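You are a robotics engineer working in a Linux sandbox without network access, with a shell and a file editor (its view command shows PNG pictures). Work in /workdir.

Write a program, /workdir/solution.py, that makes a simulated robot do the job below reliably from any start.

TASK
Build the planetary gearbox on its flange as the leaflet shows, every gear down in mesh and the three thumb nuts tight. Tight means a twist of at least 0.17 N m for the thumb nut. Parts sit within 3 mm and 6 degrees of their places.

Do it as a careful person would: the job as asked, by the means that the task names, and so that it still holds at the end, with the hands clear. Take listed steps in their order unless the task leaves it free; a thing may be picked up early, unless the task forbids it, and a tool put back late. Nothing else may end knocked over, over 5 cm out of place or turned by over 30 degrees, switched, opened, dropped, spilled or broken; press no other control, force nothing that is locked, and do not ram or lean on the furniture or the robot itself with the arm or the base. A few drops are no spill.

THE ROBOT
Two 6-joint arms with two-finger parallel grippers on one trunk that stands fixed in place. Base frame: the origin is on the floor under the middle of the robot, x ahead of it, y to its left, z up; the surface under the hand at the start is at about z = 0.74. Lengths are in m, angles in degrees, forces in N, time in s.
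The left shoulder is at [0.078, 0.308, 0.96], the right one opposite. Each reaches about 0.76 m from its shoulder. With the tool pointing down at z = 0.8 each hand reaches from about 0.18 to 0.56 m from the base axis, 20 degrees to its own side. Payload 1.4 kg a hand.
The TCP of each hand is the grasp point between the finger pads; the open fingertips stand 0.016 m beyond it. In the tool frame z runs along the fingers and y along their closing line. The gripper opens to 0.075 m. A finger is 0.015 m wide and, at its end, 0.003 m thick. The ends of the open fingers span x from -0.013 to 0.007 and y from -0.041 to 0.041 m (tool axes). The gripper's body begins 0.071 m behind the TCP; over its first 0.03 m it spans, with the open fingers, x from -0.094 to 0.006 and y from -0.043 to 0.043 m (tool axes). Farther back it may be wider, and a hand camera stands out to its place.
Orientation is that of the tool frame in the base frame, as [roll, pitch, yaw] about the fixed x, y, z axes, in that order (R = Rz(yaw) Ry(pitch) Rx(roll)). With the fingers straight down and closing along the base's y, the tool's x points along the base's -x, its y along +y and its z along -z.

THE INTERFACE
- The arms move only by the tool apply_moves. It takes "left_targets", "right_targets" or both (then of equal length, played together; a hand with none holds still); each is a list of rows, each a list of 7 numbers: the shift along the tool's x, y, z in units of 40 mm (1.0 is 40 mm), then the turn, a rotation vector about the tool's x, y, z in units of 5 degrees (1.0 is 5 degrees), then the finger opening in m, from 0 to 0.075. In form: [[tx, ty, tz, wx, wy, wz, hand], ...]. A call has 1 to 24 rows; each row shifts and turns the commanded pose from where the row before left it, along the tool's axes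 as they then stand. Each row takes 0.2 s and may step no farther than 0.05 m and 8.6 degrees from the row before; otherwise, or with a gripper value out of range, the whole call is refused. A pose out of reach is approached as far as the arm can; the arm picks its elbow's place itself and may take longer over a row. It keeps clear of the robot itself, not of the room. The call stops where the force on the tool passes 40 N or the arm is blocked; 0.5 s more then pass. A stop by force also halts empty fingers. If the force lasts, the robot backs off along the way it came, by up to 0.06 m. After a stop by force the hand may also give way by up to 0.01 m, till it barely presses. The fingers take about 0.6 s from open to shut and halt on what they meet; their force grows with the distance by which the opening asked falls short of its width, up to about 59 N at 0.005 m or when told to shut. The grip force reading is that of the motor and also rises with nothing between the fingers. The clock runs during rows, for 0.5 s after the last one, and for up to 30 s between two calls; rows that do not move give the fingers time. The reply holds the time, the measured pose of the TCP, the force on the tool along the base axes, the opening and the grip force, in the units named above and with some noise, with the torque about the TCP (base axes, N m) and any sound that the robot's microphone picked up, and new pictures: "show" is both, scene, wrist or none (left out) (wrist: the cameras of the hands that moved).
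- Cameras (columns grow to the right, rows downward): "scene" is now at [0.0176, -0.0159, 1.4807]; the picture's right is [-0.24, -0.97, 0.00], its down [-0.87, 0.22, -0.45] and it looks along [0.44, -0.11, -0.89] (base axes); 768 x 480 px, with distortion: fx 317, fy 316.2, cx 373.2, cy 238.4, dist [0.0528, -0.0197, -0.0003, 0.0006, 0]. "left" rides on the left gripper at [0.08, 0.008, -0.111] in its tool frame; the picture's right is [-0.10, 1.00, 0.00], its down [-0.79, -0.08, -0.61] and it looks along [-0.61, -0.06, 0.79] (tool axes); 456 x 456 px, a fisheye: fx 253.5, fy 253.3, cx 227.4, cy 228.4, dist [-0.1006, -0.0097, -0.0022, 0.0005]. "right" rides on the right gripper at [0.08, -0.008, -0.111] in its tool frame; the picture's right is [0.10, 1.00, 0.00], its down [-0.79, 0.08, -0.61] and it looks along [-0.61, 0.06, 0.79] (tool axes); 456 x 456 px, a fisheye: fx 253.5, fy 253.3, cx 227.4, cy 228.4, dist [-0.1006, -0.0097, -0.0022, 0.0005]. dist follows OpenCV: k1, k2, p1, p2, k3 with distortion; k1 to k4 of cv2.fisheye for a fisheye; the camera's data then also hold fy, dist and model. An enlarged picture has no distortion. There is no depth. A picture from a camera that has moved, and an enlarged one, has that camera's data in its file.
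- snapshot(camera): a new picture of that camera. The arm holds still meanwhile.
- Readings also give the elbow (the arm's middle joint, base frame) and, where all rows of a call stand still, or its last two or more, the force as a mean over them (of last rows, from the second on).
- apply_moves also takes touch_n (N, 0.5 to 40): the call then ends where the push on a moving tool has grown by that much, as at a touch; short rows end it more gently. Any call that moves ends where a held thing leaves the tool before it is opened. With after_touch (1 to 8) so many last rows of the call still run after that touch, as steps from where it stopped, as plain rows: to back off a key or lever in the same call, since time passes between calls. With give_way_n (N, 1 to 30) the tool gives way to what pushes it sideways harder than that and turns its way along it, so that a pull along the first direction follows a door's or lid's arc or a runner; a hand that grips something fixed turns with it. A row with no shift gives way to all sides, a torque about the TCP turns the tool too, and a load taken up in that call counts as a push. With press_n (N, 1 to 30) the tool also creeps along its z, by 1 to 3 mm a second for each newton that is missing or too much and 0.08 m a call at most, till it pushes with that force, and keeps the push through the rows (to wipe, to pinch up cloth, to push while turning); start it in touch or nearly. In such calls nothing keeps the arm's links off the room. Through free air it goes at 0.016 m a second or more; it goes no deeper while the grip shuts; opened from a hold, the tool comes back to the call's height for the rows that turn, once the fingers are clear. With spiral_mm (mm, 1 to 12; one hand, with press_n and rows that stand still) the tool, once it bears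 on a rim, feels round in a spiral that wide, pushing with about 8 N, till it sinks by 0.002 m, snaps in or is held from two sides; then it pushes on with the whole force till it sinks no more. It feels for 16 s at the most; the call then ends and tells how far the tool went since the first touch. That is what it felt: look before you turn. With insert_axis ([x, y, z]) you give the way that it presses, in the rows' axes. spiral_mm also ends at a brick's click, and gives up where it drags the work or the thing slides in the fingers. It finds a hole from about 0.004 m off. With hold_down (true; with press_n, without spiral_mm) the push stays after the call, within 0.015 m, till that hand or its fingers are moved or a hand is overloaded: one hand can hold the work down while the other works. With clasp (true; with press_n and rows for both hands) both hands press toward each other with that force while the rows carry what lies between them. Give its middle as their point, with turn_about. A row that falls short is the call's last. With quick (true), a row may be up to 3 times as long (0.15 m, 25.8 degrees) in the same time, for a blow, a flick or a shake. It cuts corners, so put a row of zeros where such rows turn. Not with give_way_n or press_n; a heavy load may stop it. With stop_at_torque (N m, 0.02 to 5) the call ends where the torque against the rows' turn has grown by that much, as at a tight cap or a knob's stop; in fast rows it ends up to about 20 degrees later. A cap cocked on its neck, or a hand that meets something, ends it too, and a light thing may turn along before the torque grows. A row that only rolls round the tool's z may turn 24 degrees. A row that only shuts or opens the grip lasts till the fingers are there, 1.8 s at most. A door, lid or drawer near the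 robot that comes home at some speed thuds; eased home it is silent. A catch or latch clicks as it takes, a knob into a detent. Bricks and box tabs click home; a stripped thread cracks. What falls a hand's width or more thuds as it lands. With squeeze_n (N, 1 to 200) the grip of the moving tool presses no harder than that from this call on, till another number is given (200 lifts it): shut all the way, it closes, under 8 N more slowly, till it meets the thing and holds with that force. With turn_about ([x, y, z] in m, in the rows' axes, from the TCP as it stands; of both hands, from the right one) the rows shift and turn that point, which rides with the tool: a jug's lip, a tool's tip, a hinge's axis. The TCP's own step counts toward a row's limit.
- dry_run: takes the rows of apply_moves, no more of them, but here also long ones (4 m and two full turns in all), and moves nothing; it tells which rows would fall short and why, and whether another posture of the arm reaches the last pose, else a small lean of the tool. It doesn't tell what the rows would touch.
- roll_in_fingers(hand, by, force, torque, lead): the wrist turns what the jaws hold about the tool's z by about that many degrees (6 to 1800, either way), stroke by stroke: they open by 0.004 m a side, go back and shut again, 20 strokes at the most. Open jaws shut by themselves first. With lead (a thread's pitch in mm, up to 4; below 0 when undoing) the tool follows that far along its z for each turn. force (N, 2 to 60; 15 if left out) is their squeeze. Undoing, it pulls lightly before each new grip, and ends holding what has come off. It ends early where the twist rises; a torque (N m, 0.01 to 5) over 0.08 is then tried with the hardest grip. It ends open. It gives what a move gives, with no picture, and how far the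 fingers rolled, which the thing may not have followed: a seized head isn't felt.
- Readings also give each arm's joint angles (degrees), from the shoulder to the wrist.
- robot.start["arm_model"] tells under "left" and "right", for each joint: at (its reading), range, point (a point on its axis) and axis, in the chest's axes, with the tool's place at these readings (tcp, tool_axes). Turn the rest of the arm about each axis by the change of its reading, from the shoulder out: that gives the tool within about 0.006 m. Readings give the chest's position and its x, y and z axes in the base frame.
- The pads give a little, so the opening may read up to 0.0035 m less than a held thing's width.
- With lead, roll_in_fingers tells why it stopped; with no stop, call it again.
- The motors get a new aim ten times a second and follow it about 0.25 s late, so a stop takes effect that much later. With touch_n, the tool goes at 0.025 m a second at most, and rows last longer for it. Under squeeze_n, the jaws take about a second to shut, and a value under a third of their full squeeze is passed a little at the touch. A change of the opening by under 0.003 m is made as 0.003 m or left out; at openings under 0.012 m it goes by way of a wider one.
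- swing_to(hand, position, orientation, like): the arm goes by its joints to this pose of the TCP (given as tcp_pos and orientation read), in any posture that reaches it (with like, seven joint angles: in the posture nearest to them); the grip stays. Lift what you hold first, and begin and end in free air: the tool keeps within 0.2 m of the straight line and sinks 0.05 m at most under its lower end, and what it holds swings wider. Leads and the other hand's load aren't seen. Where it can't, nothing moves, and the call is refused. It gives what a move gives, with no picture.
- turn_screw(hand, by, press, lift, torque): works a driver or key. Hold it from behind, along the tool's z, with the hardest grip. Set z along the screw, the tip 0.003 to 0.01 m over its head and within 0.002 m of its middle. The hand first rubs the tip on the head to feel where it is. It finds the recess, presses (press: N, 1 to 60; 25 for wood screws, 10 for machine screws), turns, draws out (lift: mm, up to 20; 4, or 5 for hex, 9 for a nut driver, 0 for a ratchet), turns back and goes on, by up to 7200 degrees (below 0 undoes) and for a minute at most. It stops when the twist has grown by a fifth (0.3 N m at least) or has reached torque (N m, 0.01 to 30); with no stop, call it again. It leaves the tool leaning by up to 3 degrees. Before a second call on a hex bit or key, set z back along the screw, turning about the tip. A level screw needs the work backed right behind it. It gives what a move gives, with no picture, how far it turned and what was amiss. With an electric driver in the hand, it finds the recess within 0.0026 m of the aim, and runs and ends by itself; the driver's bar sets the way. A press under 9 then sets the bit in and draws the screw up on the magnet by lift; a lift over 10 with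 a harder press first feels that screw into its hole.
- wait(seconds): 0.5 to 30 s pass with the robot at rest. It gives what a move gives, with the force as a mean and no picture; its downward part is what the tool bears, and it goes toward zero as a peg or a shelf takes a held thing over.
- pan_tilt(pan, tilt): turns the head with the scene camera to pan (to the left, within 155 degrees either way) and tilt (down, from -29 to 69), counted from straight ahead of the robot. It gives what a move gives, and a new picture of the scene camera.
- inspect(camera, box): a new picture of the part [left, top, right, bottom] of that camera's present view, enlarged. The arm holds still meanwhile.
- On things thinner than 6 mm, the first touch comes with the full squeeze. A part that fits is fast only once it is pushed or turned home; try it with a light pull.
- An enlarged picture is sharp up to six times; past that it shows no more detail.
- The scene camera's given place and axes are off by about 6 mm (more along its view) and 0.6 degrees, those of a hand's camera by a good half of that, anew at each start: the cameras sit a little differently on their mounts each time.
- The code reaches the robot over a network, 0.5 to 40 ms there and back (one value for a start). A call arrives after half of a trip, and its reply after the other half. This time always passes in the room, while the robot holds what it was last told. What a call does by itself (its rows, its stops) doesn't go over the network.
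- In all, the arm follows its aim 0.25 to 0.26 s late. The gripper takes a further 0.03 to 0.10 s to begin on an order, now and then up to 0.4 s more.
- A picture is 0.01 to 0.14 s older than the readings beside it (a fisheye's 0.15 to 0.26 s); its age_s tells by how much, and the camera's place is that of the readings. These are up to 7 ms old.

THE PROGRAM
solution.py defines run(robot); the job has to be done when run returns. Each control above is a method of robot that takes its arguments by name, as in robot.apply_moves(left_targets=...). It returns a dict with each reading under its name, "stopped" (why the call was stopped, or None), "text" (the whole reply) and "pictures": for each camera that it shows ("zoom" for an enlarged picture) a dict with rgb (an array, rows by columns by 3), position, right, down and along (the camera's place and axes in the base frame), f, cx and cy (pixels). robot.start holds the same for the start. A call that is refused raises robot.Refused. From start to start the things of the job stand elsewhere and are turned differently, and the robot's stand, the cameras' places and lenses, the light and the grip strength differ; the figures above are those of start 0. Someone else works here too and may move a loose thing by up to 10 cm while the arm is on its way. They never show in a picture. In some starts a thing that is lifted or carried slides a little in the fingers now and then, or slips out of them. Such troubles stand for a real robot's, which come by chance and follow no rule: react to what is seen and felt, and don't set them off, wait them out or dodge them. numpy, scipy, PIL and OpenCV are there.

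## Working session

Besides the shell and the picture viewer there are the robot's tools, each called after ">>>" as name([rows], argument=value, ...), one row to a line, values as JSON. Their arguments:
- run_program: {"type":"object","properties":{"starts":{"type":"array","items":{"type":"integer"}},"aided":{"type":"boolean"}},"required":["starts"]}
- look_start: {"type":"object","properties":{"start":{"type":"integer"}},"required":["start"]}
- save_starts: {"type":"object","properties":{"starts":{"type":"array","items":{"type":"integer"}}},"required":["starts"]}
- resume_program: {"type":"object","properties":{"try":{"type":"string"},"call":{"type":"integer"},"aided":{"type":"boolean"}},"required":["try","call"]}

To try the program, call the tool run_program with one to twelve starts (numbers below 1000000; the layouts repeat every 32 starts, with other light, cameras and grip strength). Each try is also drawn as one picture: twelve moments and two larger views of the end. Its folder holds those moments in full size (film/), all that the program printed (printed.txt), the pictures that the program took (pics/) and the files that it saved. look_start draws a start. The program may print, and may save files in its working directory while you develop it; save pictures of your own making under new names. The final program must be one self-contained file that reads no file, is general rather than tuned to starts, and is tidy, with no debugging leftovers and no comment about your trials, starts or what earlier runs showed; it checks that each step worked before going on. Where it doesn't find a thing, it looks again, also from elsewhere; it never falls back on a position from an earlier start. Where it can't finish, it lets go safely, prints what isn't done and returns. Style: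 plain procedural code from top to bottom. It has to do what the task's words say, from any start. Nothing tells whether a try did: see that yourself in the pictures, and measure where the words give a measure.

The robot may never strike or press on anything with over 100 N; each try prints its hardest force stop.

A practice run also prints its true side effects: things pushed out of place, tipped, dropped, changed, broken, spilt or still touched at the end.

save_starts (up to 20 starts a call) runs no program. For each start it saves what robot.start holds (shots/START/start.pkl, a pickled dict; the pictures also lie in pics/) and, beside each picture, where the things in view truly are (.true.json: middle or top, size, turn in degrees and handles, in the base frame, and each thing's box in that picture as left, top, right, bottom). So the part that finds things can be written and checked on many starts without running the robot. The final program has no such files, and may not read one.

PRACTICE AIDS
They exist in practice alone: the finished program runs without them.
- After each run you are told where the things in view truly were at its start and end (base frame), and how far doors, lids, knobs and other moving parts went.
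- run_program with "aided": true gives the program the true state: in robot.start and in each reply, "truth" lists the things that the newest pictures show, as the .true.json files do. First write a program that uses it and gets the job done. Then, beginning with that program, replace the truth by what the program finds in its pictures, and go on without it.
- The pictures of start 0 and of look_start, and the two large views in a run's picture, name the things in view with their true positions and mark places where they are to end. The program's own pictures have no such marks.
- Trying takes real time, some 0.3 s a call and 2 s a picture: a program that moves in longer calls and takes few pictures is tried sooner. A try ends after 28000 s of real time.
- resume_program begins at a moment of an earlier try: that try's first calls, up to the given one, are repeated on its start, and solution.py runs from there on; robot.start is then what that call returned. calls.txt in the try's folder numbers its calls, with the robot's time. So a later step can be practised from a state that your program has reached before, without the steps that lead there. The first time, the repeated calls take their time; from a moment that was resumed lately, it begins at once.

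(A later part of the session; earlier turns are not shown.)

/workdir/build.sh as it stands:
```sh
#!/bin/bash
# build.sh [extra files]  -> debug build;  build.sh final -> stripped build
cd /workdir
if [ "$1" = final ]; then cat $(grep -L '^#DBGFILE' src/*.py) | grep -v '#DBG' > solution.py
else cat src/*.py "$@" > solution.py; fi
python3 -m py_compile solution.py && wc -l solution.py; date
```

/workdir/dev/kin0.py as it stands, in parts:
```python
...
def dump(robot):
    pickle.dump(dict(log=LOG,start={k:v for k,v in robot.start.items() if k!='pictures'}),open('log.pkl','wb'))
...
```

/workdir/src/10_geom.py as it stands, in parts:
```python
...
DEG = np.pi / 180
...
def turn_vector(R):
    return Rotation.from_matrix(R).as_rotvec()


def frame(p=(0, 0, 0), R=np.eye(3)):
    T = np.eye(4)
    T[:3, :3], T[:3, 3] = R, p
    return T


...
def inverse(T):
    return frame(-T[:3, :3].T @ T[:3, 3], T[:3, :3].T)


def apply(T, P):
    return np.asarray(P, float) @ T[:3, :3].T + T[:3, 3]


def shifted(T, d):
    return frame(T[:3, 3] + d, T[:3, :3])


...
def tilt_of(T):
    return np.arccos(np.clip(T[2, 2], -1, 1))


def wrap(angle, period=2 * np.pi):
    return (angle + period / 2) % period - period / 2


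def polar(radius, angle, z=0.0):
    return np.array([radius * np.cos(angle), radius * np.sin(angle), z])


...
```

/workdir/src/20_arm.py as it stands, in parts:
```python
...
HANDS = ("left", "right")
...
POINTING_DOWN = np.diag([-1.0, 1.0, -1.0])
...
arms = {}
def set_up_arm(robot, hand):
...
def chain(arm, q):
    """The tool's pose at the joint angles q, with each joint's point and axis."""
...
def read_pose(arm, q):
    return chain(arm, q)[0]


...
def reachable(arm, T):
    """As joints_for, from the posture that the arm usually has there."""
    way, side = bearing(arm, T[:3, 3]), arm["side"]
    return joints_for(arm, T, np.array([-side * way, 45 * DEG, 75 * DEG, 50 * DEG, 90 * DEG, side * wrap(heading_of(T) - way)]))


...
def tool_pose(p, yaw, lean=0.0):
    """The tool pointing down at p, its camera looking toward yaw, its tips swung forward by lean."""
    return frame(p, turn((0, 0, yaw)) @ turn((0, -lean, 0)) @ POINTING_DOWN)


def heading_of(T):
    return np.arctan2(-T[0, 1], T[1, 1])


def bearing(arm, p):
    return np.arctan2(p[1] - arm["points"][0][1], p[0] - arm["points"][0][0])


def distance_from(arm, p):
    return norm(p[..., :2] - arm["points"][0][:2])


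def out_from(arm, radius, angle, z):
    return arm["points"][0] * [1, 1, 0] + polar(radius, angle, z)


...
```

```bash
cd /workdir && for s in 3 4; do grep -E 'BUILD|SHIFT|FIT|SEATED|stuck [2-9]|STOP|SPOT|DRAW|SCREW|SETBACK|SURVEY|Error' runs/020_start$s/log.txt | cut -c1-170; done; grep -A70 -m1 SCREW runs/020_start3/log.txt | grep -E 'NUT|stroke' | cut -c1-200
```

```text
  21.4 p7   SURVEY True missing {} lying []
 102.3 p23  SPOT [320.  50. 740.]
 116.5 p24  SHIFT cover left [300.7   54.91] to [428. 352.] lean 0.00
 142.1 p28  DRAW left [464.39  39.41] to [320.  50.] lean 10.00
 201.5 p36  SETBACK the ring is not where it was ['run', 'do_next_piece', 'build_next', 'look_first', 'find_loose', 'lose']
 213.9 p43  SURVEY True missing {} lying []
 223.9 p44  BUILD 0 ring left [550.86 236.69] lean 8.00 twist -30.64
 254.2 p50     lower left 67.45 stuck 2 [-0.86  0.5   0.07  0.15 -0.17] F [ 5.06 -3.67  9.57]
 260.4 p50     lower left 67.22 stuck 3 [-0.84  0.01 -0.09 -0.21 -0.23] F [ 3.91 -1.51  1.38]
 277.2 p50  FIT ring left -0.04 of 83.00
 284.9 p51  SEATED ring sup 0.89 [ 0.02  0.06  0.19 -0.2   0.09  0.01]
 299.5 p52  BUILD 1 ring right [ 547.38 -161.42] lean 8.00 twist 22.37
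 345.4 p64     lower left 57.40 stuck 2 [-1.04  0.84  0.21 -0.08  0.06] F [5.69 6.92 9.57]
 351.7 p64     lower left 57.32 stuck 3 [-1.4   1.22  0.3  -0.27 -0.47] F [3.64 3.84 1.73]
 351.7 p64  FIT ring left 57.32 of 57.00
 368.5 p66  FIT ring left 0.18 of 57.00
 375.8 p67  SEATED ring sup 0.81 [-0.08 -0.51  0.44  0.09  0.06 -0.15]
 388.8 p68  BUILD 2 cover left [426.47 352.34] lean 0.00 twist 9.39
 431.6 p78     lower left 15.18 stuck 2 [ 0.27 -0.64 -0.04  0.14  0.15] F [ 1.28 -1.22  7.23]
 439.8 p78  FIT cover left 0.26 of 31.00
 446.9 p79  SEATED cover sup 0.82 [0.04 0.08 0.19 0.08 0.03 0.06]
 459.1 p80  BUILD 3 nut right [ 296.02 -137.09] lean 0.00 twist -1.58
 483.4 p86  FIT nut left 0.97 of 11.00
 489.8 p87  SEATED nut sup 0.88 [-0.   -0.09 -0.25  0.12 -0.04 -0.  ]
 496.4 p88  BUILD 4 nut right [ 439.78 -447.27] lean 0.00 twist -2.72
 532.2 p94  FIT nut left 1.62 of 11.00
 538.7 p95  SEATED nut sup 0.90 [ 0.07 -0.03  0.01 -0.04 -0.15 -0.  ]
 544.9 p96  SHIFT nut right [618.6  -44.67] to [ 442. -124.] lean 36.00
 583.8 p102 BUILD 5 nut right [ 441.65 -125.72] lean 16.00 twist 3.60
 628.2 p110    lower left 12.96 stuck 2 [ 1.08 -0.23 -0.05 -0.22 -0.15] F [2.62 3.58 7.16]
 634.5 p110    lower left 12.97 stuck 3 [-0.13  3.34  0.63 -0.26 -0.81] F [4.68 5.62 1.23]
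 634.5 p110 FIT nut left 12.97 of 11.00
 653.7 p114 FIT nut left 1.71 of 11.00
 660.1 p115 SEATED nut sup 0.94 [ 0.03  0.    0.1  -0.09  0.14  0.  ]
 660.1 p115 SCREW left [341.09   1.51 832.  ] 409.94
 952.5 p128 SCREW left [275.39  55.25 832.  ] 325.95
1229.7 p141 SCREW left [356.76  83.5  832.  ] 367.27
  21.0 p7   SURVEY True missing {} lying []
 101.3 p23  SPOT [310.  50. 740.]
 105.1 p24  SHIFT cover right [293.5   22.95] to [ 428. -418.] lean 0.00
 131.4 p28  DRAW left [468.55  48.14] to [310.  50.] lean 10.00
 226.1 p37  BUILD 0 ring left [451.   203.45] lean 0.00 twist 22.63
 258.0 p43     lower left 66.57 stuck 2 [ 0.66  0.73 -0.12  0.18  0.4 ] F [ 3.91 -0.56  8.3 ]
 264.3 p43     lower left 66.69 stuck 3 [ 0.68  0.47  0.06 -0.38  0.2 ] F [ 5.56 -2.87  2.96]
 270.6 p43     lower left 66.71 stuck 4 [ 0.76  0.47 -0.24 -0.13  0.08] F [ 5.84 -2.52  2.39]
 289.0 p43  FIT ring left 1.06 of 83.00
 296.7 p44  SEATED ring sup 0.86 [ 0.01 -0.11  0.25 -0.18 -0.   -0.86]
 310.2 p45  BUILD 1 ring right [540.74 -96.35] lean 8.00 twist 12.38
 363.1 p53     lower left 38.25 stuck 2 [-0.72 -1.06 -0.3  -0.13 -0.02] F [-1.29  0.42  5.63]
 375.4 p53     lower left 27.88 stuck 2 [-0.51 -1.16 -0.12  0.13 -0.13] F [-0.67 -1.33  4.2 ]
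 381.8 p53     lower left 27.68 stuck 3 [-0.6  -1.    0.17 -0.06 -0.27] F [4.55 6.87 1.54]
 394.1 p53     lower left 15.38 stuck 2 [-0.35 -0.94  0.19 -0.07 -0.28] F [-0.42  0.11  4.62]
 404.0 p53  FIT ring left 0.54 of 57.00
 411.2 p54  SEATED ring sup 0.83 [ 0.08  0.02  0.23  0.07 -0.1  -0.11]
 418.9 p55  BUILD 2 cover right [ 427.18 -419.03] lean 0.00 twist -26.77
 466.1 p67     lower left 15.00 stuck 2 [-0.38 -0.23 -0.    0.03  0.05] F [1.98 2.34 6.62]
 474.3 p67  FIT cover left 0.13 of 31.00
 480.7 p68  SEATED cover sup 0.83 [ 0.   -0.24  0.26 -0.13  0.01 -0.12]
 485.5 p69  BUILD 3 nut right [392.42 -57.33] lean 0.00 twist 0.55
 527.5 p77  FIT nut left 0.17 of 11.00
 533.9 p78  SEATED nut sup 0.83 [-0.25  0.22  0.41 -0.72 -0.34 -0.  ]
 540.7 p79  BUILD 4 nut right [ 527.69 -369.89] lean 8.00 twist -0.18
 574.6 p87  FIT nut left -0.21 of 11.00
 580.9 p88  SEATED nut sup 0.91 [-0.03  0.13 -0.43 -0.35  0.09 -0.  ]
 587.6 p89  SHIFT nut right [ 642.35 -258.36] to [ 470. -194.] lean 28.00
 620.2 p95  BUILD 5 nut right [ 470.82 -195.74] lean 8.00 twist -0.53
 656.8 p101 FIT nut left 2.10 of 11.00
 663.0 p102 SEATED nut sup 0.90 [-0.03  0.02  0.75  0.28 -0.08  0.  ]
 663.0 p102 SCREW left [269.14  19.08 832.  ] 350.15
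 951.0 p115 SCREW left [353.82  21.62 832.  ] 404.69
1230.4 p128 SCREW left [308.48  95.03 832.  ] 322.04
 679.6 p117 NUT height 91.78 sup 0.56 0.96 [-1.   -1.33  0.11] [([0.326, 0.049, 0.791], 81.0)]
 695.5 p117    stroke -210 [1.41 0.91 0.63 0.47] lead [ 0.48  0.95  1.82 -0.7  -1.95 -1.2 ] M 0.09 F [ 4.48 -3.73  7.13]
 706.6 p117    stroke 210 [ 1.22 -0.38 -0.65  0.11] lead [-0.41 -1.67  0.83 -0.65 -0.39  0.77] M -0.07 F [ 6.12 -5.59  0.05]
 707.5 p118 NUT height 91.37 sup 0.54 1.00 [-1.55 -1.2   0.26] [([0.326, 0.049, 0.791], 81.0)]
 718.8 p118    stroke -210 [ 0.72  0.51 -0.02  0.69] lead [ 0.44  0.92  1.69 -0.42 -1.77 -1.45] M 0.12 F [ 4.45 -3.84  6.39]
 729.7 p118    stroke 210 [ 1.76  1.19 -0.79  0.34] lead [-0.29 -1.77  0.93 -0.85  0.03  0.69] M -0.08 F [ 5.96 -5.46 -0.32]
 730.6 p119 NUT height 90.95 sup 0.53 1.00 [-0.44 -0.6   0.19] [([0.326, 0.049, 0.791], 81.0)]
 744.7 p119    stroke -210 [-1.79 -0.65 -0.18  0.24] lead [ 0.25  1.01  1.52 -0.44 -1.32 -1.2 ] M 0.09 F [ 4.59 -4.31  6.38]
 755.8 p119    stroke 210 [ 1.68  0.73 -0.4   0.09] lead [-0.43 -1.7   0.9  -0.71  0.48  0.79] M -0.07 F [ 6.25 -5.38 -0.47]
 756.7 p120 NUT height 90.46 sup 0.56 0.95 [ 1.04  0.32 -0.  ] [([0.326, 0.049, 0.791], 81.0)]
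 766.3 p120    stroke -210 [-0.27 -0.15  0.65  0.45] lead [ 0.37  0.8   2.01 -0.79 -2.22 -1.29] M 0.08 F [ 4.8  -3.96  6.96]
 777.4 p120    stroke 210 [ 0.78  0.61 -0.33  0.26] lead [-0.59 -1.73  0.96 -0.9   0.34  0.5 ] M -0.04 F [ 6.1  -5.44 -0.05]
 778.3 p121 NUT height 90.02 sup 0.55 0.99 [-0.48 -0.33  0.07] [([0.326, 0.048, 0.791], 81.0)]
 789.0 p121    stroke -210 [1.12 0.85 0.94 0.66] lead [ 0.57  1.02  1.67 -0.37 -1.65 -1.3 ] M 0.10 F [ 5.15 -3.85  7.03]
 800.1 p121    stroke 210 [0.68 1.21 0.21 0.11] lead [-0.5  -1.43  0.57 -0.59  0.41  0.66] M -0.06 F [ 5.85 -5.25 -0.17]
 801.0 p122 NUT height 89.59 sup 0.54 0.93 [-1.11 -0.45 -0.06] [([0.326, 0.048, 0.791], 81.0)]
 812.0 p122    stroke -210 [-0.17 -0.29  0.96  0.66] lead [ 0.45  0.85  2.05 -0.81 -2.67 -1.41] M 0.08 F [ 4.82 -3.57  7.12]
 823.0 p122    stroke 210 [ 1.64  1.49 -0.89  0.08] lead [-0.42 -1.82  0.99 -0.87  0.34  0.78] M -0.07 F [ 6.11 -5.56 -0.29]
 824.0 p123 NUT height 89.07 sup 0.52 0.78 [ 0.09 -0.4   0.15] [([0.326, 0.048, 0.791], 80.0)]
 835.8 p123    stroke -210 [-0.74 -0.51  0.37  0.68] lead [ 0.27  0.82  1.87 -0.57 -1.56 -1.62] M 0.10 F [ 4.23 -3.54  6.53]
 846.9 p123    stroke 210 [0.41 1.45 0.42 0.08] lead [-0.49 -1.37  0.5  -0.61  0.44  0.75] M -0.05 F [ 6.21 -5.66 -0.18]
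 847.8 p124 NUT height 88.74 sup 0.52 0.90 [-0.48 -0.76 -0.03] [([0.326, 0.048, 0.791], 81.0)]
 859.3 p124    stroke -210 [1.79 1.29 1.2  1.19] lead [ 0.71  0.82  2.1  -0.8  -2.88 -1.69] M 0.11 F [ 5.61 -3.    6.88]
 870.4 p124    stroke 210 [ 1.41  0.61 -0.13 -0.13] lead [-0.49 -1.98  1.41 -1.27  0.44  0.97] M -0.09 F [ 6.48 -5.77 -0.46]
 871.3 p125 NUT height 88.08 sup 0.51 0.90 [-1.78 -1.03 -0.15] [([0.326, 0.048, 0.791], 80.0)]
 883.8 p125    stroke -210 [-0.66 -0.76  1.27  0.55] lead [ 0.35  0.9   2.03 -0.79 -2.03 -1.41] M 0.08 F [ 3.69 -3.16  7.  ]
 894.9 p125    stroke 210 [ 1.3   2.13 -0.38  0.06] lead [-0.36 -1.52  0.6  -0.6   0.37  0.98] M -0.05 F [ 5.98 -5.49 -0.38]
 895.8 p126 NUT height 87.99 sup 0.51 0.90 [-0.2   0.12 -0.18] [([0.326, 0.048, 0.791], 80.0)]
 907.1 p126    stroke -210 [ 0.05 -0.16  0.35  0.62] lead [ 0.41  0.98  1.62 -0.29 -1.53 -1.42] M 0.11 F [ 3.4  -2.69  5.94]
 918.2 p126    stroke 210 [0.53 1.62 0.11 0.11] lead [-0.48 -1.59  0.83 -0.98  0.38  0.88] M -0.10 F [ 5.9  -5.51 -0.2 ]
 919.1 p127 NUT height 87.22 sup 0.49 0.86 [-0.69 -0.62  0.07] [([0.327, 0.048, 0.791], 80.0)]
 924.2 p127    stroke -12 [-0.48 -0.59  1.52  0.39] lead [-0.77  4.2   0.64 -0.38  2.31 -1.22] M 0.09 F [-5.76  2.4  10.17]
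 926.0 p127    stroke -12 [-0.53 -0.2   1.6   0.27] lead [-0.19  4.04  0.84 -1.31  3.09 -0.98] M 0.14 F [-6.97  4.42 10.02]
 927.7 p127    stroke -12 [-1.37 -0.7   1.65  0.26] lead [ 0.19  4.32  1.25 -2.53  3.45 -1.03] M 0.16 F [-6.62  5.6  11.9 ]
 929.4 p127    stroke -12 [-1.88 -0.75  1.81  0.68] lead [ 0.2   4.56  1.25 -3.4   3.98 -1.45] M 0.20 F [-6.74  5.55 12.37]
 931.0 p127    stroke -4 [-1.98 -0.58  1.9   0.82] lead [ 0.2   5.12  1.17 -3.79  4.1  -1.58] M 0.18 F [-5.07  4.27 13.89]
 932.5 p127    stroke -4 [-1.96 -0.49  1.98  0.68] lead [ 0.23  4.96  1.42 -4.24  3.98 -1.42] M 0.18 F [-6.9   5.84 13.52]
 934.2 p127    stroke -12 [-2.41 -0.32  2.07  1.25] lead [ 0.24  4.85  1.57 -5.08  3.27 -2.01] M 0.22 F [-6.16  4.82 13.85]
 935.8 p127    stroke -4 [-2.86 -0.15  1.99  1.34] lead [ 0.22  5.32  1.18 -6.74  3.13 -2.12] M 0.26 F [-5.83  5.59 15.3 ]
 937.3 p127    stroke -4 [-2.63 -0.53  2.1   1.37] lead [ 0.21  5.42  1.87 -7.74  3.07 -2.17] M 0.27 F [-7.39  6.72 16.77]
 938.8 p127    stroke -4 [-2.57 -0.02  2.05  1.72] lead [ 0.29  4.45  1.3  -7.51  2.8  -2.46] M 0.32 F [-0.96  0.33 15.96]
 940.4 p127    stroke -4 [-2.58 -0.08  2.04  1.69] lead [ 0.27  6.33  1.59 -8.3   2.67 -2.44] M 0.35 F [-6.9   6.07 19.04]
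 941.9 p127    stroke -4 [-2.3   0.2   1.99  2.29] lead [ 0.4   6.67  1.64 -8.73  2.47 -2.93] M 0.35 F [-4.77  4.91 20.19]
 943.4 p127    stroke -4 [-2.31  0.3   1.92  2.3 ] lead [ 0.39  6.73  1.52 -8.69  2.05 -2.96] M 0.41 F [-5.75  5.65 20.14]
 945.0 p127    stroke -4 [-2.05  0.2   2.15  2.69] lead [ 0.44  6.47  2.06 -9.22  1.68 -3.31] M 0.45 F [-5.59  5.11 19.54]
 949.3 p128 NUT height 86.93 sup 0.57 0.76 [ 0.86 -0.81 -0.2 ] [([0.327, 0.048, 0.791], 80.0)]
 961.2 p130 NUT height 91.82 sup 0.53 0.90 [0.33 0.08 0.21] [([0.327, 0.048, 0.791], 80.0)]
 970.6 p130    stroke -210 [ 0.34  0.36 -0.51  0.45] lead [ 0.3   0.25  1.77 -0.62 -2.   -1.36] M 0.12 F [ 4.03 -3.14  5.33]
 981.5 p130    stroke 210 [-0.02 -0.12  1.54  0.34] lead [-0.49 -1.13  0.57 -0.67 -0.56  0.54] M -0.06 F [ 4.48 -4.28 -0.53]
```

```bash
cd /workdir && cat > /tmp/a.py <<'E'
import pickle, numpy as np
np.set_printoptions(precision=1, suppress=True, linewidth=200)
L=pickle.load(open('runs/020_start0/log.pkl','rb'))
print(L['start']['arm_model']['right']['range'])
for e in L['log']:
    if e['kind']=='move' and (183<e['t']<200 or 255<e['t']<280):
        print(round(e['t'],1), np.degrees(e['q']), np.degrees(e['path'][-1]-e['q']), e['force'], e['moment'].round(2), round(e['width'],1))
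E
python3 /tmp/a.py; grep -n -A3 -E '^ *2(0[0-9]) ' runs/020_start0/calls.txt | head -5; sed -n 160,175p runs/020_start0/calls.txt | cut -c1-250; cat dev/fits.py
```

```text
[[-148.0, 173.0], [-88.0, 118.0], [0.0, 0.0], [2.0, 175.0], [-88.0, 88.0], [2.0, 178.0], [-118.0, 118.0]]
183.8 [ 37.6  25.9 123.2   4.4  93.8   8.1] [ 1.4  0.3  2.2  5.3 -2.6 -0.1] [8.1 1.4 1.8] [ 0.2  0.1 -0.1] 4.7
184.9 [ 38.6  24.8 124.9   4.1  93.9   8.5] [ 1.1  0.8  1.8  5.1 -3.2 -0.1] [6.3 1.7 2.7] [ 0.2 -0.  -0.1] 4.7
186.2 [ 39.5  24.2 125.8   3.7  94.3   9.2] [ 1.4  1.   2.   4.9 -3.7  0.5] [ 8.3 -1.   4.3] [ 0.2  0.  -0. ] 4.7
187.4 [ 40.3  23.9 126.9   2.4  95.6   9.8] [ 1.7  1.   1.8  5.8 -5.1  1.3] [9.8 0.4 2.9] [0. 0. 0.] 4.7
188.5 [ 40.3  23.8 126.9   2.7  95.5  10.1] [ 2.1  1.1  1.8  6.4 -6.7  1.9] [ 9.1 -2.6  2.9] [ 0.1 -0.1  0.1] 4.7
189.6 [ 41.1  23.6 126.9   3.5  94.9  11. ] [ 1.8  1.2  2.   6.1 -7.8  1.7] [ 7.4 -1.3  4.8] [-0.1 -0.2 -0.1] 4.7
190.7 [ 42.   23.2 127.4   3.4  94.6  11.6] [ 1.9  1.4  2.2  5.9 -7.9  2. ] [ 9.1 -1.6  4.9] [-0.2 -0.2 -0. ] 4.7
191.8 [ 42.1  23.1 127.7   3.1  94.8  11.6] [ 3.1  1.4  2.5  6.  -7.7  3.4] [10.6 -3.6  5.9] [-0.1 -0.   0.1] 4.7
192.6 [ 42.2  23.1 127.7   3.1  94.8  11.6] [ 4.   1.4  2.9  6.1 -7.6  4.8] [11.  -3.9  6. ] [-0.1 -0.   0.1] 4.7
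193.7 [ 42.2  23.1 127.7   3.1  94.8  11.7] [ 3.8  1.4  3.3  6.1 -7.7  5.9] [11.5 -3.6  5.5] [-0.1 -0.   0.1] 4.7
194.8 [ 42.2  23.1 127.8   2.9  94.8  11.7] [ 3.8  1.4  3.5  6.3 -7.7  7.3] [10.1 -3.1  5.9] [-0.2 -0.1  0.1] 4.7
195.9 [ 42.2  23.1 127.8   2.9  94.8  11.7] [ 3.8  1.5  3.8  6.5 -7.8  8.7] [10.3 -2.4  5.2] [-0.2  0.   0.1] 4.7
197.0 [ 42.2  23.1 127.8   2.9  94.8  11.7] [ 3.8  1.5  4.   6.8 -7.8  9.3] [10.4 -2.1  7. ] [-0.1 -0.   0. ] 4.7
198.2 [ 42.2  23.1 127.9   2.9  94.8  11.7] [ 3.8  1.6  4.2  7.  -7.9  9.3] [10.5 -2.9  6.8] [-0.1 -0.1  0.1] 4.7
199.3 [ 42.3  23.1 127.9   2.9  94.8  11.7] [ 3.8  1.7  4.5  7.3 -7.9  9.3] [10.6 -3.1  6.2] [-0.1 -0.   0.1] 4.7
256.1 [ 39.8   0.1 116.8  12.2  86.3  -6. ] [-0.1  3.8 -0.4  3.3  2.2  3.2] [2.1 4.4 1.5] [-0.1  0.1 -0.1] 20.7
262.1 [18.5 32.3 96.4 44.7 85.8 87.3] [-1.3  2.9  6.2 -0.6  2.9  4.1] [0.7 0.3 2. ] [0.  0.1 0.1] 74.9
263.0 [18.5 32.3 96.5 43.9 85.8 87.4] [-1.3  2.8  6.1  0.2  2.9  4. ] [0.7 0.3 2.6] [0.1 0.1 0.1] 74.9
264.1 [19.6 31.9 91.7 43.9 83.6 84.5] [-0.8  0.5  4.3  0.3  1.8  2.7] [-0.7 -0.6 -3.3] [-0.1  0.1 -0.1] 74.9
269.0 [18.5 35.6 97.2 40.3 85.9 77.2] [-1.   2.4  5.2 -0.4  2.8  3.8] [-6.3 -3.   0.6] [0.  0.1 0.1] 33.1
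270.1 [19.8 35.5 92.1 40.3 83.9 74.6] [-1.1  0.4  4.9  0.4  1.6  2.4] [-2.  -0.4 -2.5] [-0.1 -0.  -0.1] 33.1
273.5 [18.  34.7 97.1 42.4 85.8 76.6] [-1.3  2.4  7.4  0.6  3.   4.5] [0.5 1.4 2.4] [ 0.1 -0.1  0.1] 33.1
277.7 [18.2 38.6 98.6 36.9 85.8 77.1] [-1.6  2.6  7.4 -0.9  2.9  4. ] [0.7 0.9 3. ] [-0.  0.  0.] 33.1
278.8 [19.7 38.5 93.3 36.8 83.6 74.5] [-1.1  0.4  5.1  0.4  1.8  2.4] [-1.5 -0.2 -3.3] [-0.  -0.1 -0.1] 33.1
200:200 249.8 s apply_moves
201:201 251.3 s apply_moves
202:202 255.0 s apply_moves
203:203 256.1 s apply_moves
204:204 256.1 s inspect
160 207.3 s apply_moves
161 208.4 s apply_moves
162 209.5 s apply_moves
163 210.6 s apply_moves
164 211.7 s apply_moves
165 212.9 s apply_moves
166 214.0 s apply_moves
167 215.1 s apply_moves
168 216.2 s apply_moves
169 216.2 s inspect
170 217.5 s apply_moves
171 218.6 s apply_moves
172 219.7 s apply_moves
173 220.9 s apply_moves
174 222.0 s apply_moves
175 223.1 s apply_moves
# usage: fits.py RUN ncols size n1 n2 ... (picture numbers; a-b ranges) -> /tmp/p.png with fit overlays
import sys; sys.path.insert(0,'/workdir/dev')
exec(open('/workdir/dev/lib.py').read())
d=load_run(sys.argv[1]); ncols=int(sys.argv[2]); size=int(sys.argv[3]); ns=[]; plain='-p' in sys.argv
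for a in sys.argv[4:]:
    if a=='-p': continue
    ns+= list(range(int(a.split('-')[0]),int(a.split('-')[1])+1)) if '-' in a else [int(a)]
pics={e['n']:e for e in d['pics']}; ims=[]
for n in ns:
    e=pics[n]; im=cv2.imread(e['file']+'.png'); k=size/im.shape[1]
    im=cv2.resize(im,None,fx=k,fy=k,interpolation=cv2.INTER_AREA if k<1 else cv2.INTER_CUBIC); t=str(n)
    for j,f in enumerate([f for f in d['log'] if f.get('kind')=='fit' and f['n']==n]):
        t+=' %.2f'%f['support']
        if not plain:
            for u in f['pixels']: cv2.circle(im,(int(((u[0]+.5)*k-.5)*8),int(((u[1]+.5)*k-.5)*8)),5,[(0,255,0),(255,0,255),(255,255,0),(0,0,255)][j%4],-1,cv2.LINE_AA,3)
    cv2.putText(im,t[:30],(4,14),0,.5,(0,0,0),3); cv2.putText(im,t[:30],(4,14),0,.5,(255,255,255),1); ims.append(im)
grid(ims,ncols,'/tmp/p.png')
```

```bash
cd /workdir && grep -n -E ' (18[0-9]|19[0-5])\.[0-9] s' runs/020_start0/calls.txt | head -20; cat > solution.py <<'E'
def run(robot):
    s = robot.start
    print([k for k in s])
    print(s["text"][:1500])
    print(robot.dry_run(right_targets=[[0.2,0,0,0,0,0,0]]*3)["text"][:600])
    print(robot.dry_run(right_targets=[[0.3,0.2,0,0,0,0,0]]*3)["text"][:600])
    print(robot.dry_run(right_targets=[[-0.3,0.2,0,0,0,0,0]]*3)["text"][:600])
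E
```

```text
134:134 180.5 s apply_moves
135:135 181.6 s apply_moves
136:136 182.7 s apply_moves
137:137 183.8 s apply_moves
138:138 184.9 s apply_moves
139:139 184.9 s inspect
140:140 186.2 s apply_moves
141:141 187.4 s apply_moves
142:142 188.5 s apply_moves
143:143 189.6 s apply_moves
144:144 190.7 s apply_moves
145:145 191.8 s apply_moves
146:146 192.6 s apply_moves
147:147 193.7 s apply_moves
148:148 194.8 s apply_moves
149:149 195.9 s apply_moves
```

>>> resume_program(try="020_start0", call=148, aided=true)

```text
start 0: the program ran to its end; ended at 195 s after 3 calls; force stops 0; side effects: gear flange is still touched; picture: runs/021_start0/film.png
truly, at the start (base frame, m): gearbox flange middle [0.568, 0.018, 0.791], turned 42.0 degrees; bronze bush middle [0.371, 0.133, 0.749], turned 156.0 degrees; blue output carrier middle [0.392, 0.291, 0.763], turned 165.0 degrees; orange sun carrier middle [0.419, -0.301, 0.76], turned -49.0 degrees; ring gear middle [0.518, 0.217, 0.753], turned 28.0 degrees; planet gear middle [0.633, 0.167, 0.749], turned -30.0 degrees; planet gear middle [0.373, 0.395, 0.749], turned -77.0 degrees; planet gear middle [0.6, 0.414, 0.749], turned -66.0 degrees; ring gear middle [0.585, -0.223, 0.753], turned -112.0 degrees; planet gear middle [0.561, -0.12, 0.749], turned -46.0 degrees; planet gear middle [0.309, 0.054, 0.749], turned -70.0 degrees; planet gear middle [0.358, -0.211, 0.749], turned 151.0 degrees; red sun gear middle [0.533, -0.344, 0.764], turned 177.0 degrees; gearbox cover middle [0.401, -0.042, 0.753], turned -98.0 degrees; thumb nut middle [0.406, -0.138, 0.746], turned -30.0 degrees; thumb nut middle [0.355, -0.392, 0.746], turned -120.0 degrees
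truly, at the end (base frame, m): gearbox flange middle [0.393, -0.069, 0.792], turned -45.0 degrees; bronze bush middle [0.371, 0.133, 0.749], turned 156.0 degrees; blue output carrier middle [0.392, 0.291, 0.763], turned 165.0 degrees; orange sun carrier middle [0.419, -0.301, 0.76], turned -49.0 degrees; ring gear middle [0.518, 0.217, 0.753], turned 28.0 degrees; planet gear middle [0.633, 0.167, 0.749], turned -30.0 degrees; planet gear middle [0.373, 0.395, 0.749], turned -77.0 degrees; planet gear middle [0.6, 0.414, 0.749], turned -66.0 degrees; ring gear middle [0.585, -0.223, 0.753], turned -112.0 degrees; planet gear middle [0.561, -0.12, 0.749], turned -46.0 degrees; planet gear middle [0.309, 0.054, 0.749], turned -70.0 degrees; planet gear middle [0.358, -0.211, 0.749], turned 151.0 degrees; red sun gear middle [0.533, -0.344, 0.764], turned 177.0 degrees; gearbox cover middle [0.437, -0.48, 0.753], turned -158.0 degrees; thumb nut middle [0.399, -0.15, 0.746], turned -4.0 degrees; thumb nut middle [0.355, -0.392, 0.746], turned -120.0 degrees
['stopped', 'text', 't', 'left_tcp_pos', 'left_orientation', 'left_wrist_force', 'left_moment', 'left_width', 'left_finger_force', 'left_joint angles', 'left_elbow', 'right_tcp_pos', 'right_orientation', 'right_wrist_force', 'right_moment', 'right_width', 'right_finger_force', 'right_joint angles', 'right_elbow', "right joints allow a turn about the tool's z of", 'chest position', 'chest axes', 'head pan, tilt', 'truth', 'pictures', 'arm_model']
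t: 194.8
left_tcp_pos: [0.1498, 0.5228, 0.959]
left_orientation: [178.3, -0.1, -114.9]
left_wrist_force: [-0.9, -0.7, -0.4]
left_moment: [0.01, -0.02, 0.01]
left_width: 0.0749
left_finger_force: 0.0
left_joint angles: [-66.6, 2.9, 0.0, 106.3, 70.8, 91.7, -1.5]
left_elbow: [0.0732, 0.331, 1.224]
right_tcp_pos: [0.3319, -0.0602, 0.7832]
right_orientation: [179.0, 26.6, -150.8]
right_wrist_force: [9.9, -2.5, 5.6]
right_moment: [-0.2, 0.0, 0.05]
right_width: 0.0047
right_finger_force: 58.8
right_joint angles: [42.2, 23.1, 0.0, 127.8, 2.9, 94.8, 11.7]
right_elbow: [0.151, -0.2167, 1.2031]
right joints allow a turn about the tool's z of: [0.0, -100.0]
chest position: [0.0001, -0.0002, 0.96]
chest axes: [[1.0, 0.0, -0.0001], [0.0, 1.0, 0.0001], [0.0001, -0.0001, 1.0]]
head pan, tilt: [-0.1, 58.0]
right hand would fall short: row 1, 2, 3 (row 1: the arm would meet the robot's body; short by 0.008 m and 0.0 degrees; no clear posture reaches the last pose from here; it does with the tool turned by [-8.0, 13.0, 2.0] degrees about the base axes)
right hand would fall short: row 1, 2, 3 (row 1: the arm would meet the robot's body; short by 0.014 m and 0.0 degrees; no clear posture reaches the last pose from here; it does with the tool turned by [-8.0, 13.0, 2.0] degrees about the base axes)
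every row is in reach
```

```bash
cd /workdir && cat > dev/body.py <<'E'
def run(robot):
    for hand in HANDS: set_up_arm(robot, hand)
    arm = arms["right"]
    T0 = read_pose(arm, arm["aim"])
    out = []
    def probe(T, way):
        rows, last = [], T0
        for U in (shifted(T, polar(max(0, 400 - distance_from(arm, T[:3, 3])), way)), T):
            step = inverse(last) @ U; last = U
            rows.append([*map(float, step[:3, 3] / 40), *map(float, turn_vector(step[:3, :3]) / (5 * DEG)), 0.05])
        text = robot.dry_run(right_targets=rows)["text"]
        out.append((T, reachable(arm, T), text))
        return "body" not in text
    rng = np.random.default_rng(1)
    for k in range(130):
        way = rng.uniform(15, 80) * DEG; twist = rng.uniform(-105, 105) * DEG; lean = rng.choice([0, 0, 0, 10, 20, 30, 45]) * DEG; z = rng.uniform(760, 900)
        lo, hi = 170, 490
        for _ in range(6):
            r = (lo + hi) / 2
            if probe(tool_pose(out_from(arm, r, way, z), way + twist, lean), way): hi = r
            else: lo = r
    pickle.dump((out, {k: v for k, v in arm.items() if k not in ("robot", "lens")}), open("body.pkl", "wb"))
E
./build.sh dev/body.py
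```

```text
2162 solution.py
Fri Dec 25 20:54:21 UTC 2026
```

>>> run_program(starts=[0], aided=true)

```text
start 0: the program ran to its end; ended at 4 s after 780 calls; force stops 0; side effects: none; picture: runs/022_start0/film.png
truly, at the start (base frame, m): gearbox flange middle [0.568, 0.018, 0.791], turned 42.0 degrees; bronze bush middle [0.371, 0.133, 0.749], turned 156.0 degrees; blue output carrier middle [0.392, 0.291, 0.763], turned 165.0 degrees; orange sun carrier middle [0.419, -0.301, 0.76], turned -49.0 degrees; ring gear middle [0.518, 0.217, 0.753], turned 28.0 degrees; planet gear middle [0.633, 0.167, 0.749], turned -30.0 degrees; planet gear middle [0.373, 0.395, 0.749], turned -77.0 degrees; planet gear middle [0.6, 0.414, 0.749], turned -66.0 degrees; ring gear middle [0.585, -0.223, 0.753], turned -112.0 degrees; planet gear middle [0.561, -0.12, 0.749], turned -46.0 degrees; planet gear middle [0.309, 0.054, 0.749], turned -70.0 degrees; planet gear middle [0.358, -0.211, 0.749], turned 151.0 degrees; red sun gear middle [0.533, -0.344, 0.764], turned 177.0 degrees; gearbox cover middle [0.401, -0.042, 0.753], turned -98.0 degrees; thumb nut middle [0.406, -0.138, 0.746], turned -30.0 degrees; thumb nut middle [0.355, -0.392, 0.746], turned -120.0 degrees
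truly, at the end (base frame, m): gearbox flange middle [0.568, 0.018, 0.791], turned 42.0 degrees; bronze bush middle [0.371, 0.133, 0.749], turned 156.0 degrees; blue output carrier middle [0.392, 0.291, 0.763], turned 165.0 degrees; orange sun carrier middle [0.419, -0.301, 0.76], turned -49.0 degrees; ring gear middle [0.518, 0.217, 0.753], turned 28.0 degrees; planet gear middle [0.633, 0.167, 0.749], turned -30.0 degrees; planet gear middle [0.373, 0.395, 0.749], turned -77.0 degrees; planet gear middle [0.6, 0.414, 0.749], turned -66.0 degrees; ring gear middle [0.585, -0.223, 0.753], turned -112.0 degrees; planet gear middle [0.561, -0.12, 0.749], turned -46.0 degrees; planet gear middle [0.309, 0.054, 0.749], turned -70.0 degrees; planet gear middle [0.358, -0.211, 0.749], turned 151.0 degrees; red sun gear middle [0.533, -0.344, 0.764], turned 177.0 degrees; gearbox cover middle [0.401, -0.042, 0.753], turned -98.0 degrees; thumb nut middle [0.406, -0.138, 0.746], turned -30.0 degrees; thumb nut middle [0.355, -0.392, 0.746], turned -120.0 degrees
```

```bash
cd /workdir; cat > /tmp/a.py <<'E'
import sys; sys.path.insert(0,'dev')
exec(open('dev/lib.py').read())
import re, collections
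out,arm=pickle.load(open('runs/022_start0/body.pkl','rb'))
print(collections.Counter(re.sub(r'[-\d.]+','',t)[:110] for _,_,t in out).most_common(12))
rows=[]
for k in range(130):
    g=out[6*k:6*k+6]
    bad=[x for x in g if 'body' in x[2]]; ok=[x for x in g if 'body' not in x[2]]
    if bad and ok:
        b=max(bad,key=lambda x:distance_from(arm,x[0][:3,3])); T=b[0]
        if b[1] is None: continue
        _,pts,_=chain(arm,b[1])
        rows.append(np.r_[T[:3,3],tilt_of(T@frame(R=POINTING_DOWN))/DEG,wrap(heading_of(T)-bearing(arm,T[:3,3]))/DEG,pts[3],pts[4],pts[5],apply(T,[80,0,-111])])
np.set_printoptions(precision=0,suppress=True,linewidth=200)
rows=np.array(rows); print(len(rows)); print(rows[np.argsort(rows[:,9])])
E
python3 /tmp/a.py
```

```text
[('every row is in reach', 507), ("right hand would fall short: row  (row : the arm would meet the robot's body; short by  m and  degrees; no cle", 145), ("right hand would fall short: row ,  (row : the arm would meet the robot's body; short by  m and  degrees; no c", 104), ('right hand would fall short: row ,  (row : joint  at its end ( is at the shoulder); short by  m and  degrees; ', 12), ('right hand would fall short: row  (row : joint  at its end ( is at the shoulder); short by  m and  degrees; no', 6), ("right hand would fall short: row  (row : the arm would meet the robot's body; short by  m and  degrees; anothe", 6)]
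77
[[ 228. -251.  769. ...  216. -385.  791.]
 [ 233. -222.  779. ...  187. -349.  801.]
 [ 227. -200.  790. ...  221. -335.  812.]
 ...
 [ 202.  122.  873. ...  220.   10.  950.]
 [ 220.   94.  798. ...  181.   24.  909.]
 [ 274.  107.  767. ...  335.   55.  878.]]
```

```bash
cd /workdir && sed -i 's/precision=0,/precision=0,threshold=99999,/' /tmp/a.py && python3 /tmp/a.py | tail -78
```

```text
77
[[ 228. -251.  769.   45.   69.  230. -339.  991.  259. -346.  913.  223. -312.  893.  216. -385.  791.]
 [ 233. -222.  779.   45.   46.  181. -303.  998.  242. -304.  940.  213. -280.  903.  187. -349.  801.]
 [ 227. -200.  790.   45.   56.  214. -287. 1012.  263. -283.  944.  225. -261.  914.  221. -335.  812.]
 [ 232. -188.  790.   45.   44.  187. -277. 1008.  250. -266.  954.  219. -248.  915.  202. -320.  812.]
 [ 221. -231.  815.   20.   49.  202. -251. 1059.  253. -234.  995.  221. -235.  953.  186. -339.  892.]
 [ 248. -206.  788.   30.   27.  191. -253. 1021.  255. -230.  972.  232. -228.  924.  173. -306.  844.]
 [ 237. -230.  850.   20.   -5.  199. -244. 1091.  257. -221. 1035.  234. -231.  988.  128. -263.  926.]
 [ 227. -173.  899.   45.    9.  125. -261. 1102.  193. -220. 1076.  186. -217. 1024.  134. -271.  921.]
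 [ 226. -189.  795.   30.   59.  217. -239. 1035.  266. -220.  969.  229. -216.  931.  233. -314.  851.]
 [ 219. -215.  810.   20.  103.  237. -224. 1056.  265. -211.  978.  222. -218.  949.  292. -301.  887.]
 [ 269. -231.  779.   20.  -61.  247. -224. 1025.  294. -205.  958.  267. -228.  919.  185. -155.  856.]
 [ 206. -203.  850.   20.   94.  219. -213. 1096.  250. -196. 1020.  208. -206.  989.  275. -293.  927.]
 [ 193. -179.  849.    0.  -83.  227. -207. 1089.  261. -188. 1016.  227. -207.  980.  132. -127.  960.]
 [ 225. -216.  782.   10.   37.  222. -208. 1028.  266. -183.  960.  234. -197.  920.  181. -304.  878.]
 [ 320. -196.  779.   45.  -22.  193. -220.  985.  260. -180.  955.  260. -195.  905.  185. -195.  801.]
 [ 298. -196.  807.   30.  -24.  224. -212. 1040.  285. -179.  993.  272. -195.  944.  173. -196.  864.]
 [ 207. -197.  892.   20.  -22.  174. -214. 1134.  223. -177. 1076.  205. -197. 1030.   97. -222.  969.]
 [ 198. -136.  894.   45.  -10.  104. -232. 1096.  148. -166. 1070.  152. -174. 1018.   94. -222.  916.]
 [ 149. -110.  895.   45.    5.   95. -236. 1097.  134. -165. 1072.  129. -167. 1019.  103. -237.  917.]
 [ 207. -179.  853.   20.  -17.  175. -201. 1095.  221. -160. 1038.  204. -180.  992.  102. -223.  930.]
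 [ 214. -198.  822.   10.   52.  209. -188. 1067.  247. -160.  999.  216. -177.  959.  207. -296.  917.]
 [ 218. -226.  804.    0.   54.  227. -182. 1045.  259. -159.  971.  227. -182.  936.  203. -304.  915.]
 [ 303. -132.  816.   45.  -10.  184. -201. 1019.  247. -150.  994.  248. -157.  942.  180. -189.  838.]
 [ 203. -200.  797.    0.    3.  238. -173. 1038.  270. -149.  964.  238. -172.  929.  140. -249.  908.]
 [ 263. -203.  776.    0.   99.  239. -167. 1018.  271. -143.  944.  239. -167.  909.  308. -270.  887.]
 [ 262. -128.  799.   30.    7.  203. -184. 1030.  258. -139.  986.  244. -148.  936.  177. -220.  855.]
 [ 172. -166.  869.   10.  -60.  182. -173. 1114.  214. -139. 1045.  193. -169. 1006.   76. -149.  964.]
 [ 206. -194.  809.    0.    9.  237. -163. 1051.  269. -139.  977.  237. -163.  941.  149. -251.  920.]
 [ 227. -114.  781.   30.   53.  221. -170. 1019.  266. -133.  959.  233. -140.  918.  251. -236.  837.]
 [ 229. -202.  815.    0.   72.  220. -159. 1056.  250. -133.  982.  220. -159.  947.  245. -281.  926.]
 [ 189. -182.  872.    0.   -6.  225. -156. 1113.  255. -130. 1039.  225. -156. 1004.  125. -230.  983.]
 [ 253. -195.  802.    0.   85.  236. -154. 1044.  266. -129.  970.  236. -154.  935.  285. -268.  913.]
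 [ 218. -169.  820.   10.   47.  212. -161. 1066.  248. -128.  998.  219. -148.  958.  213. -267.  916.]
 [ 226. -197.  778.    0.   55.  228. -153. 1020.  258. -127.  946.  229. -153.  910.  222. -277.  889.]
 [ 176. -162.  870.    0.  -36.  219. -151. 1111.  247. -124. 1038.  219. -151. 1002.   98. -182.  981.]
 [ 188. -167.  795.    0.  -24.  229. -150. 1037.  259. -124.  963.  230. -150.  927.  114. -197.  906.]
 [ 278. -125.  811.   30.  -11.  211. -170. 1043.  265. -123.  999.  255. -137.  948.  168. -183.  868.]
 [ 291.  -93.  804.   45.   -8.  183. -178. 1007.  239. -121.  983.  241. -127.  930.  179. -169.  826.]
 [ 170. -151.  831.    0.  -50.  214. -149. 1072.  242. -121.  999.  214. -149.  963.   90. -156.  942.]
 [ 197. -162.  846.   20.  -86.  186. -151. 1092.  211. -121. 1018.  195. -159.  985.  111.  -88.  923.]
 [ 285. -117.  791.   30.   -5.  220. -166. 1023.  274. -120.  979.  263. -132.  928.  182. -187.  847.]
 [ 195. -181.  865.    0.   10.  222. -146. 1107.  251. -118. 1033.  222. -146.  997.  145. -244.  976.]
 [ 202. -160.  862.   10.   18.  201. -155. 1107.  236. -118. 1041.  212. -141.  999.  158. -247.  957.]
 [ 171. -140.  816.    0.  -52.  215. -137. 1057.  242. -109.  983.  215. -137.  948.   91. -144.  927.]
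 [ 228.  -95.  819.   30.   12.  183. -162. 1051.  230. -109. 1006.  216. -118.  956.  171. -206.  876.]
 [ 261. -169.  803.    0.   87.  239. -131. 1044.  268. -104.  971.  240. -131.  935.  301. -239.  914.]
 [ 193. -107.  776.    0.  -80.  233. -125. 1018.  261.  -97.  944.  234. -125.  909.  121.  -73.  887.]
 [ 119. -120.  890.   20.  -17.  104. -154. 1131.  121.  -96. 1074.  118. -121. 1028.   54. -212.  967.]
 [ 184. -144.  871.    0.  -24.  223. -123. 1112.  250.  -94. 1038.  223. -123. 1003.  114. -181.  982.]
 [ 171. -116.  836.    0.  -62.  215. -118. 1078.  241.  -88. 1004.  215. -118.  968.   91. -111.  947.]
 [ 220.  -77.  811.   30.   64.  233. -125. 1051.  270.  -88.  985.  234. -100.  948.  280. -186.  867.]
 [ 203.  -83.  770.    0.  -95.  237. -110. 1012.  265.  -81.  938.  238. -110.  903.  141.  -33.  881.]
 [ 201. -125.  860.   10.   15.  199. -121. 1106.  231.  -81. 1040.  210. -106.  998.  162. -215.  956.]
 [ 216. -152.  813.    0.   28.  230. -110. 1055.  256.  -81.  982.  230. -110.  946.  190. -228.  924.]
 [ 217. -154.  814.    0.   39.  224. -110. 1056.  250.  -80.  982.  224. -110.  947.  206. -233.  925.]
 [ 226. -106.  765.   10.   23.  223. -102. 1011.  255.  -62.  945.  233.  -86.  904.  197. -200.  860.]
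 [ 216.  -98.  824.   10.   98.  204.  -90. 1071.  226.  -58.  997.  198.  -87.  962.  301. -146.  920.]
 [ 233.  -37.  788.   30.   13.  196. -108. 1020.  237.  -50.  976.  224.  -61.  926.  190. -154.  844.]
 [ 214.  -14.  790.   45.   70.  268.  -82. 1016.  300.  -49.  945.  256.  -58.  917.  304. -114.  812.]
 [ 188. -103.  866.    0.   94.  150.  -82. 1107.  165.  -45. 1033.  150.  -81.  998.  258. -142.  977.]
 [ 190. -111.  877.    0.   -0.  215.  -75. 1119.  238.  -42. 1045.  216.  -74. 1009.  145. -176.  988.]
 [ 167.  -85.  876.   30.  -78.  123.  -74. 1117.  134.  -35. 1044.  141.  -78. 1013.   47.  -53.  933.]
 [ 213.  -78.  846.   10.   58.  203.  -71. 1093.  228.  -31. 1023.  205.  -58.  984.  252. -167.  941.]
 [ 195.  -72.  859.   10.  -13.  199.  -73. 1105.  226.  -28. 1039.  210.  -57.  998.  128. -144.  955.]
 [ 235.   31.  799.   45.    9.  181.  -95. 1002.  222.  -25.  979.  216.  -25.  926.  191.  -96.  821.]
 [ 248.  -92.  801.    0.   60.  234.  -51. 1044.  257.  -18.  971.  235.  -50.  935.  272. -169.  912.]
 [ 215.  -85.  844.    0.   76.  186.  -51. 1086.  204.  -16. 1013.  186.  -51.  977.  266. -146.  955.]
 [ 269.   18.  813.   30.  -25.  213.  -35. 1048.  248.   25. 1002.  246.    4.  953.  162.  -48.  870.]
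 [ 225.  -43.  765.    0.   22.  233.   -0. 1009.  253.   35.  936.  233.    1.  900.  210. -122.  876.]
 [ 210.   27.  844.   20.   61.  214.    3. 1091.  237.   49. 1025.  212.   25.  985.  277.  -64.  921.]
 [ 211.   16.  823.   20.  -99.  200.   29. 1072.  214.   61.  995.  208.   18.  965.  118.   81.  899.]
 [ 190.   46.  838.   10.  -93.  203.   40. 1088.  219.   77. 1015.  209.   38.  979.  100.   86.  934.]
 [ 227.  118.  787.   30.   38.  227.   48. 1026.  256.  108.  975.  235.   93.  929.  263.   -2.  843.]
 [ 206.  115.  826.   30.   76.  241.   83. 1072.  261.  126. 1002.  229.  100.  968.  310.   46.  882.]
 [ 202.  122.  873.   20.   28.  196.   83. 1121.  217.  141. 1063.  203.  118. 1018.  220.   10.  950.]
 [ 220.   94.  798.    0.   -7.  241.  131. 1046.  257.  169.  973.  242.  133.  937.  181.   24.  909.]
 [ 274.  107.  767.    0.   77.  241.  135. 1015.  256.  173.  942.  242.  137.  906.  335.   55.  878.]]
```

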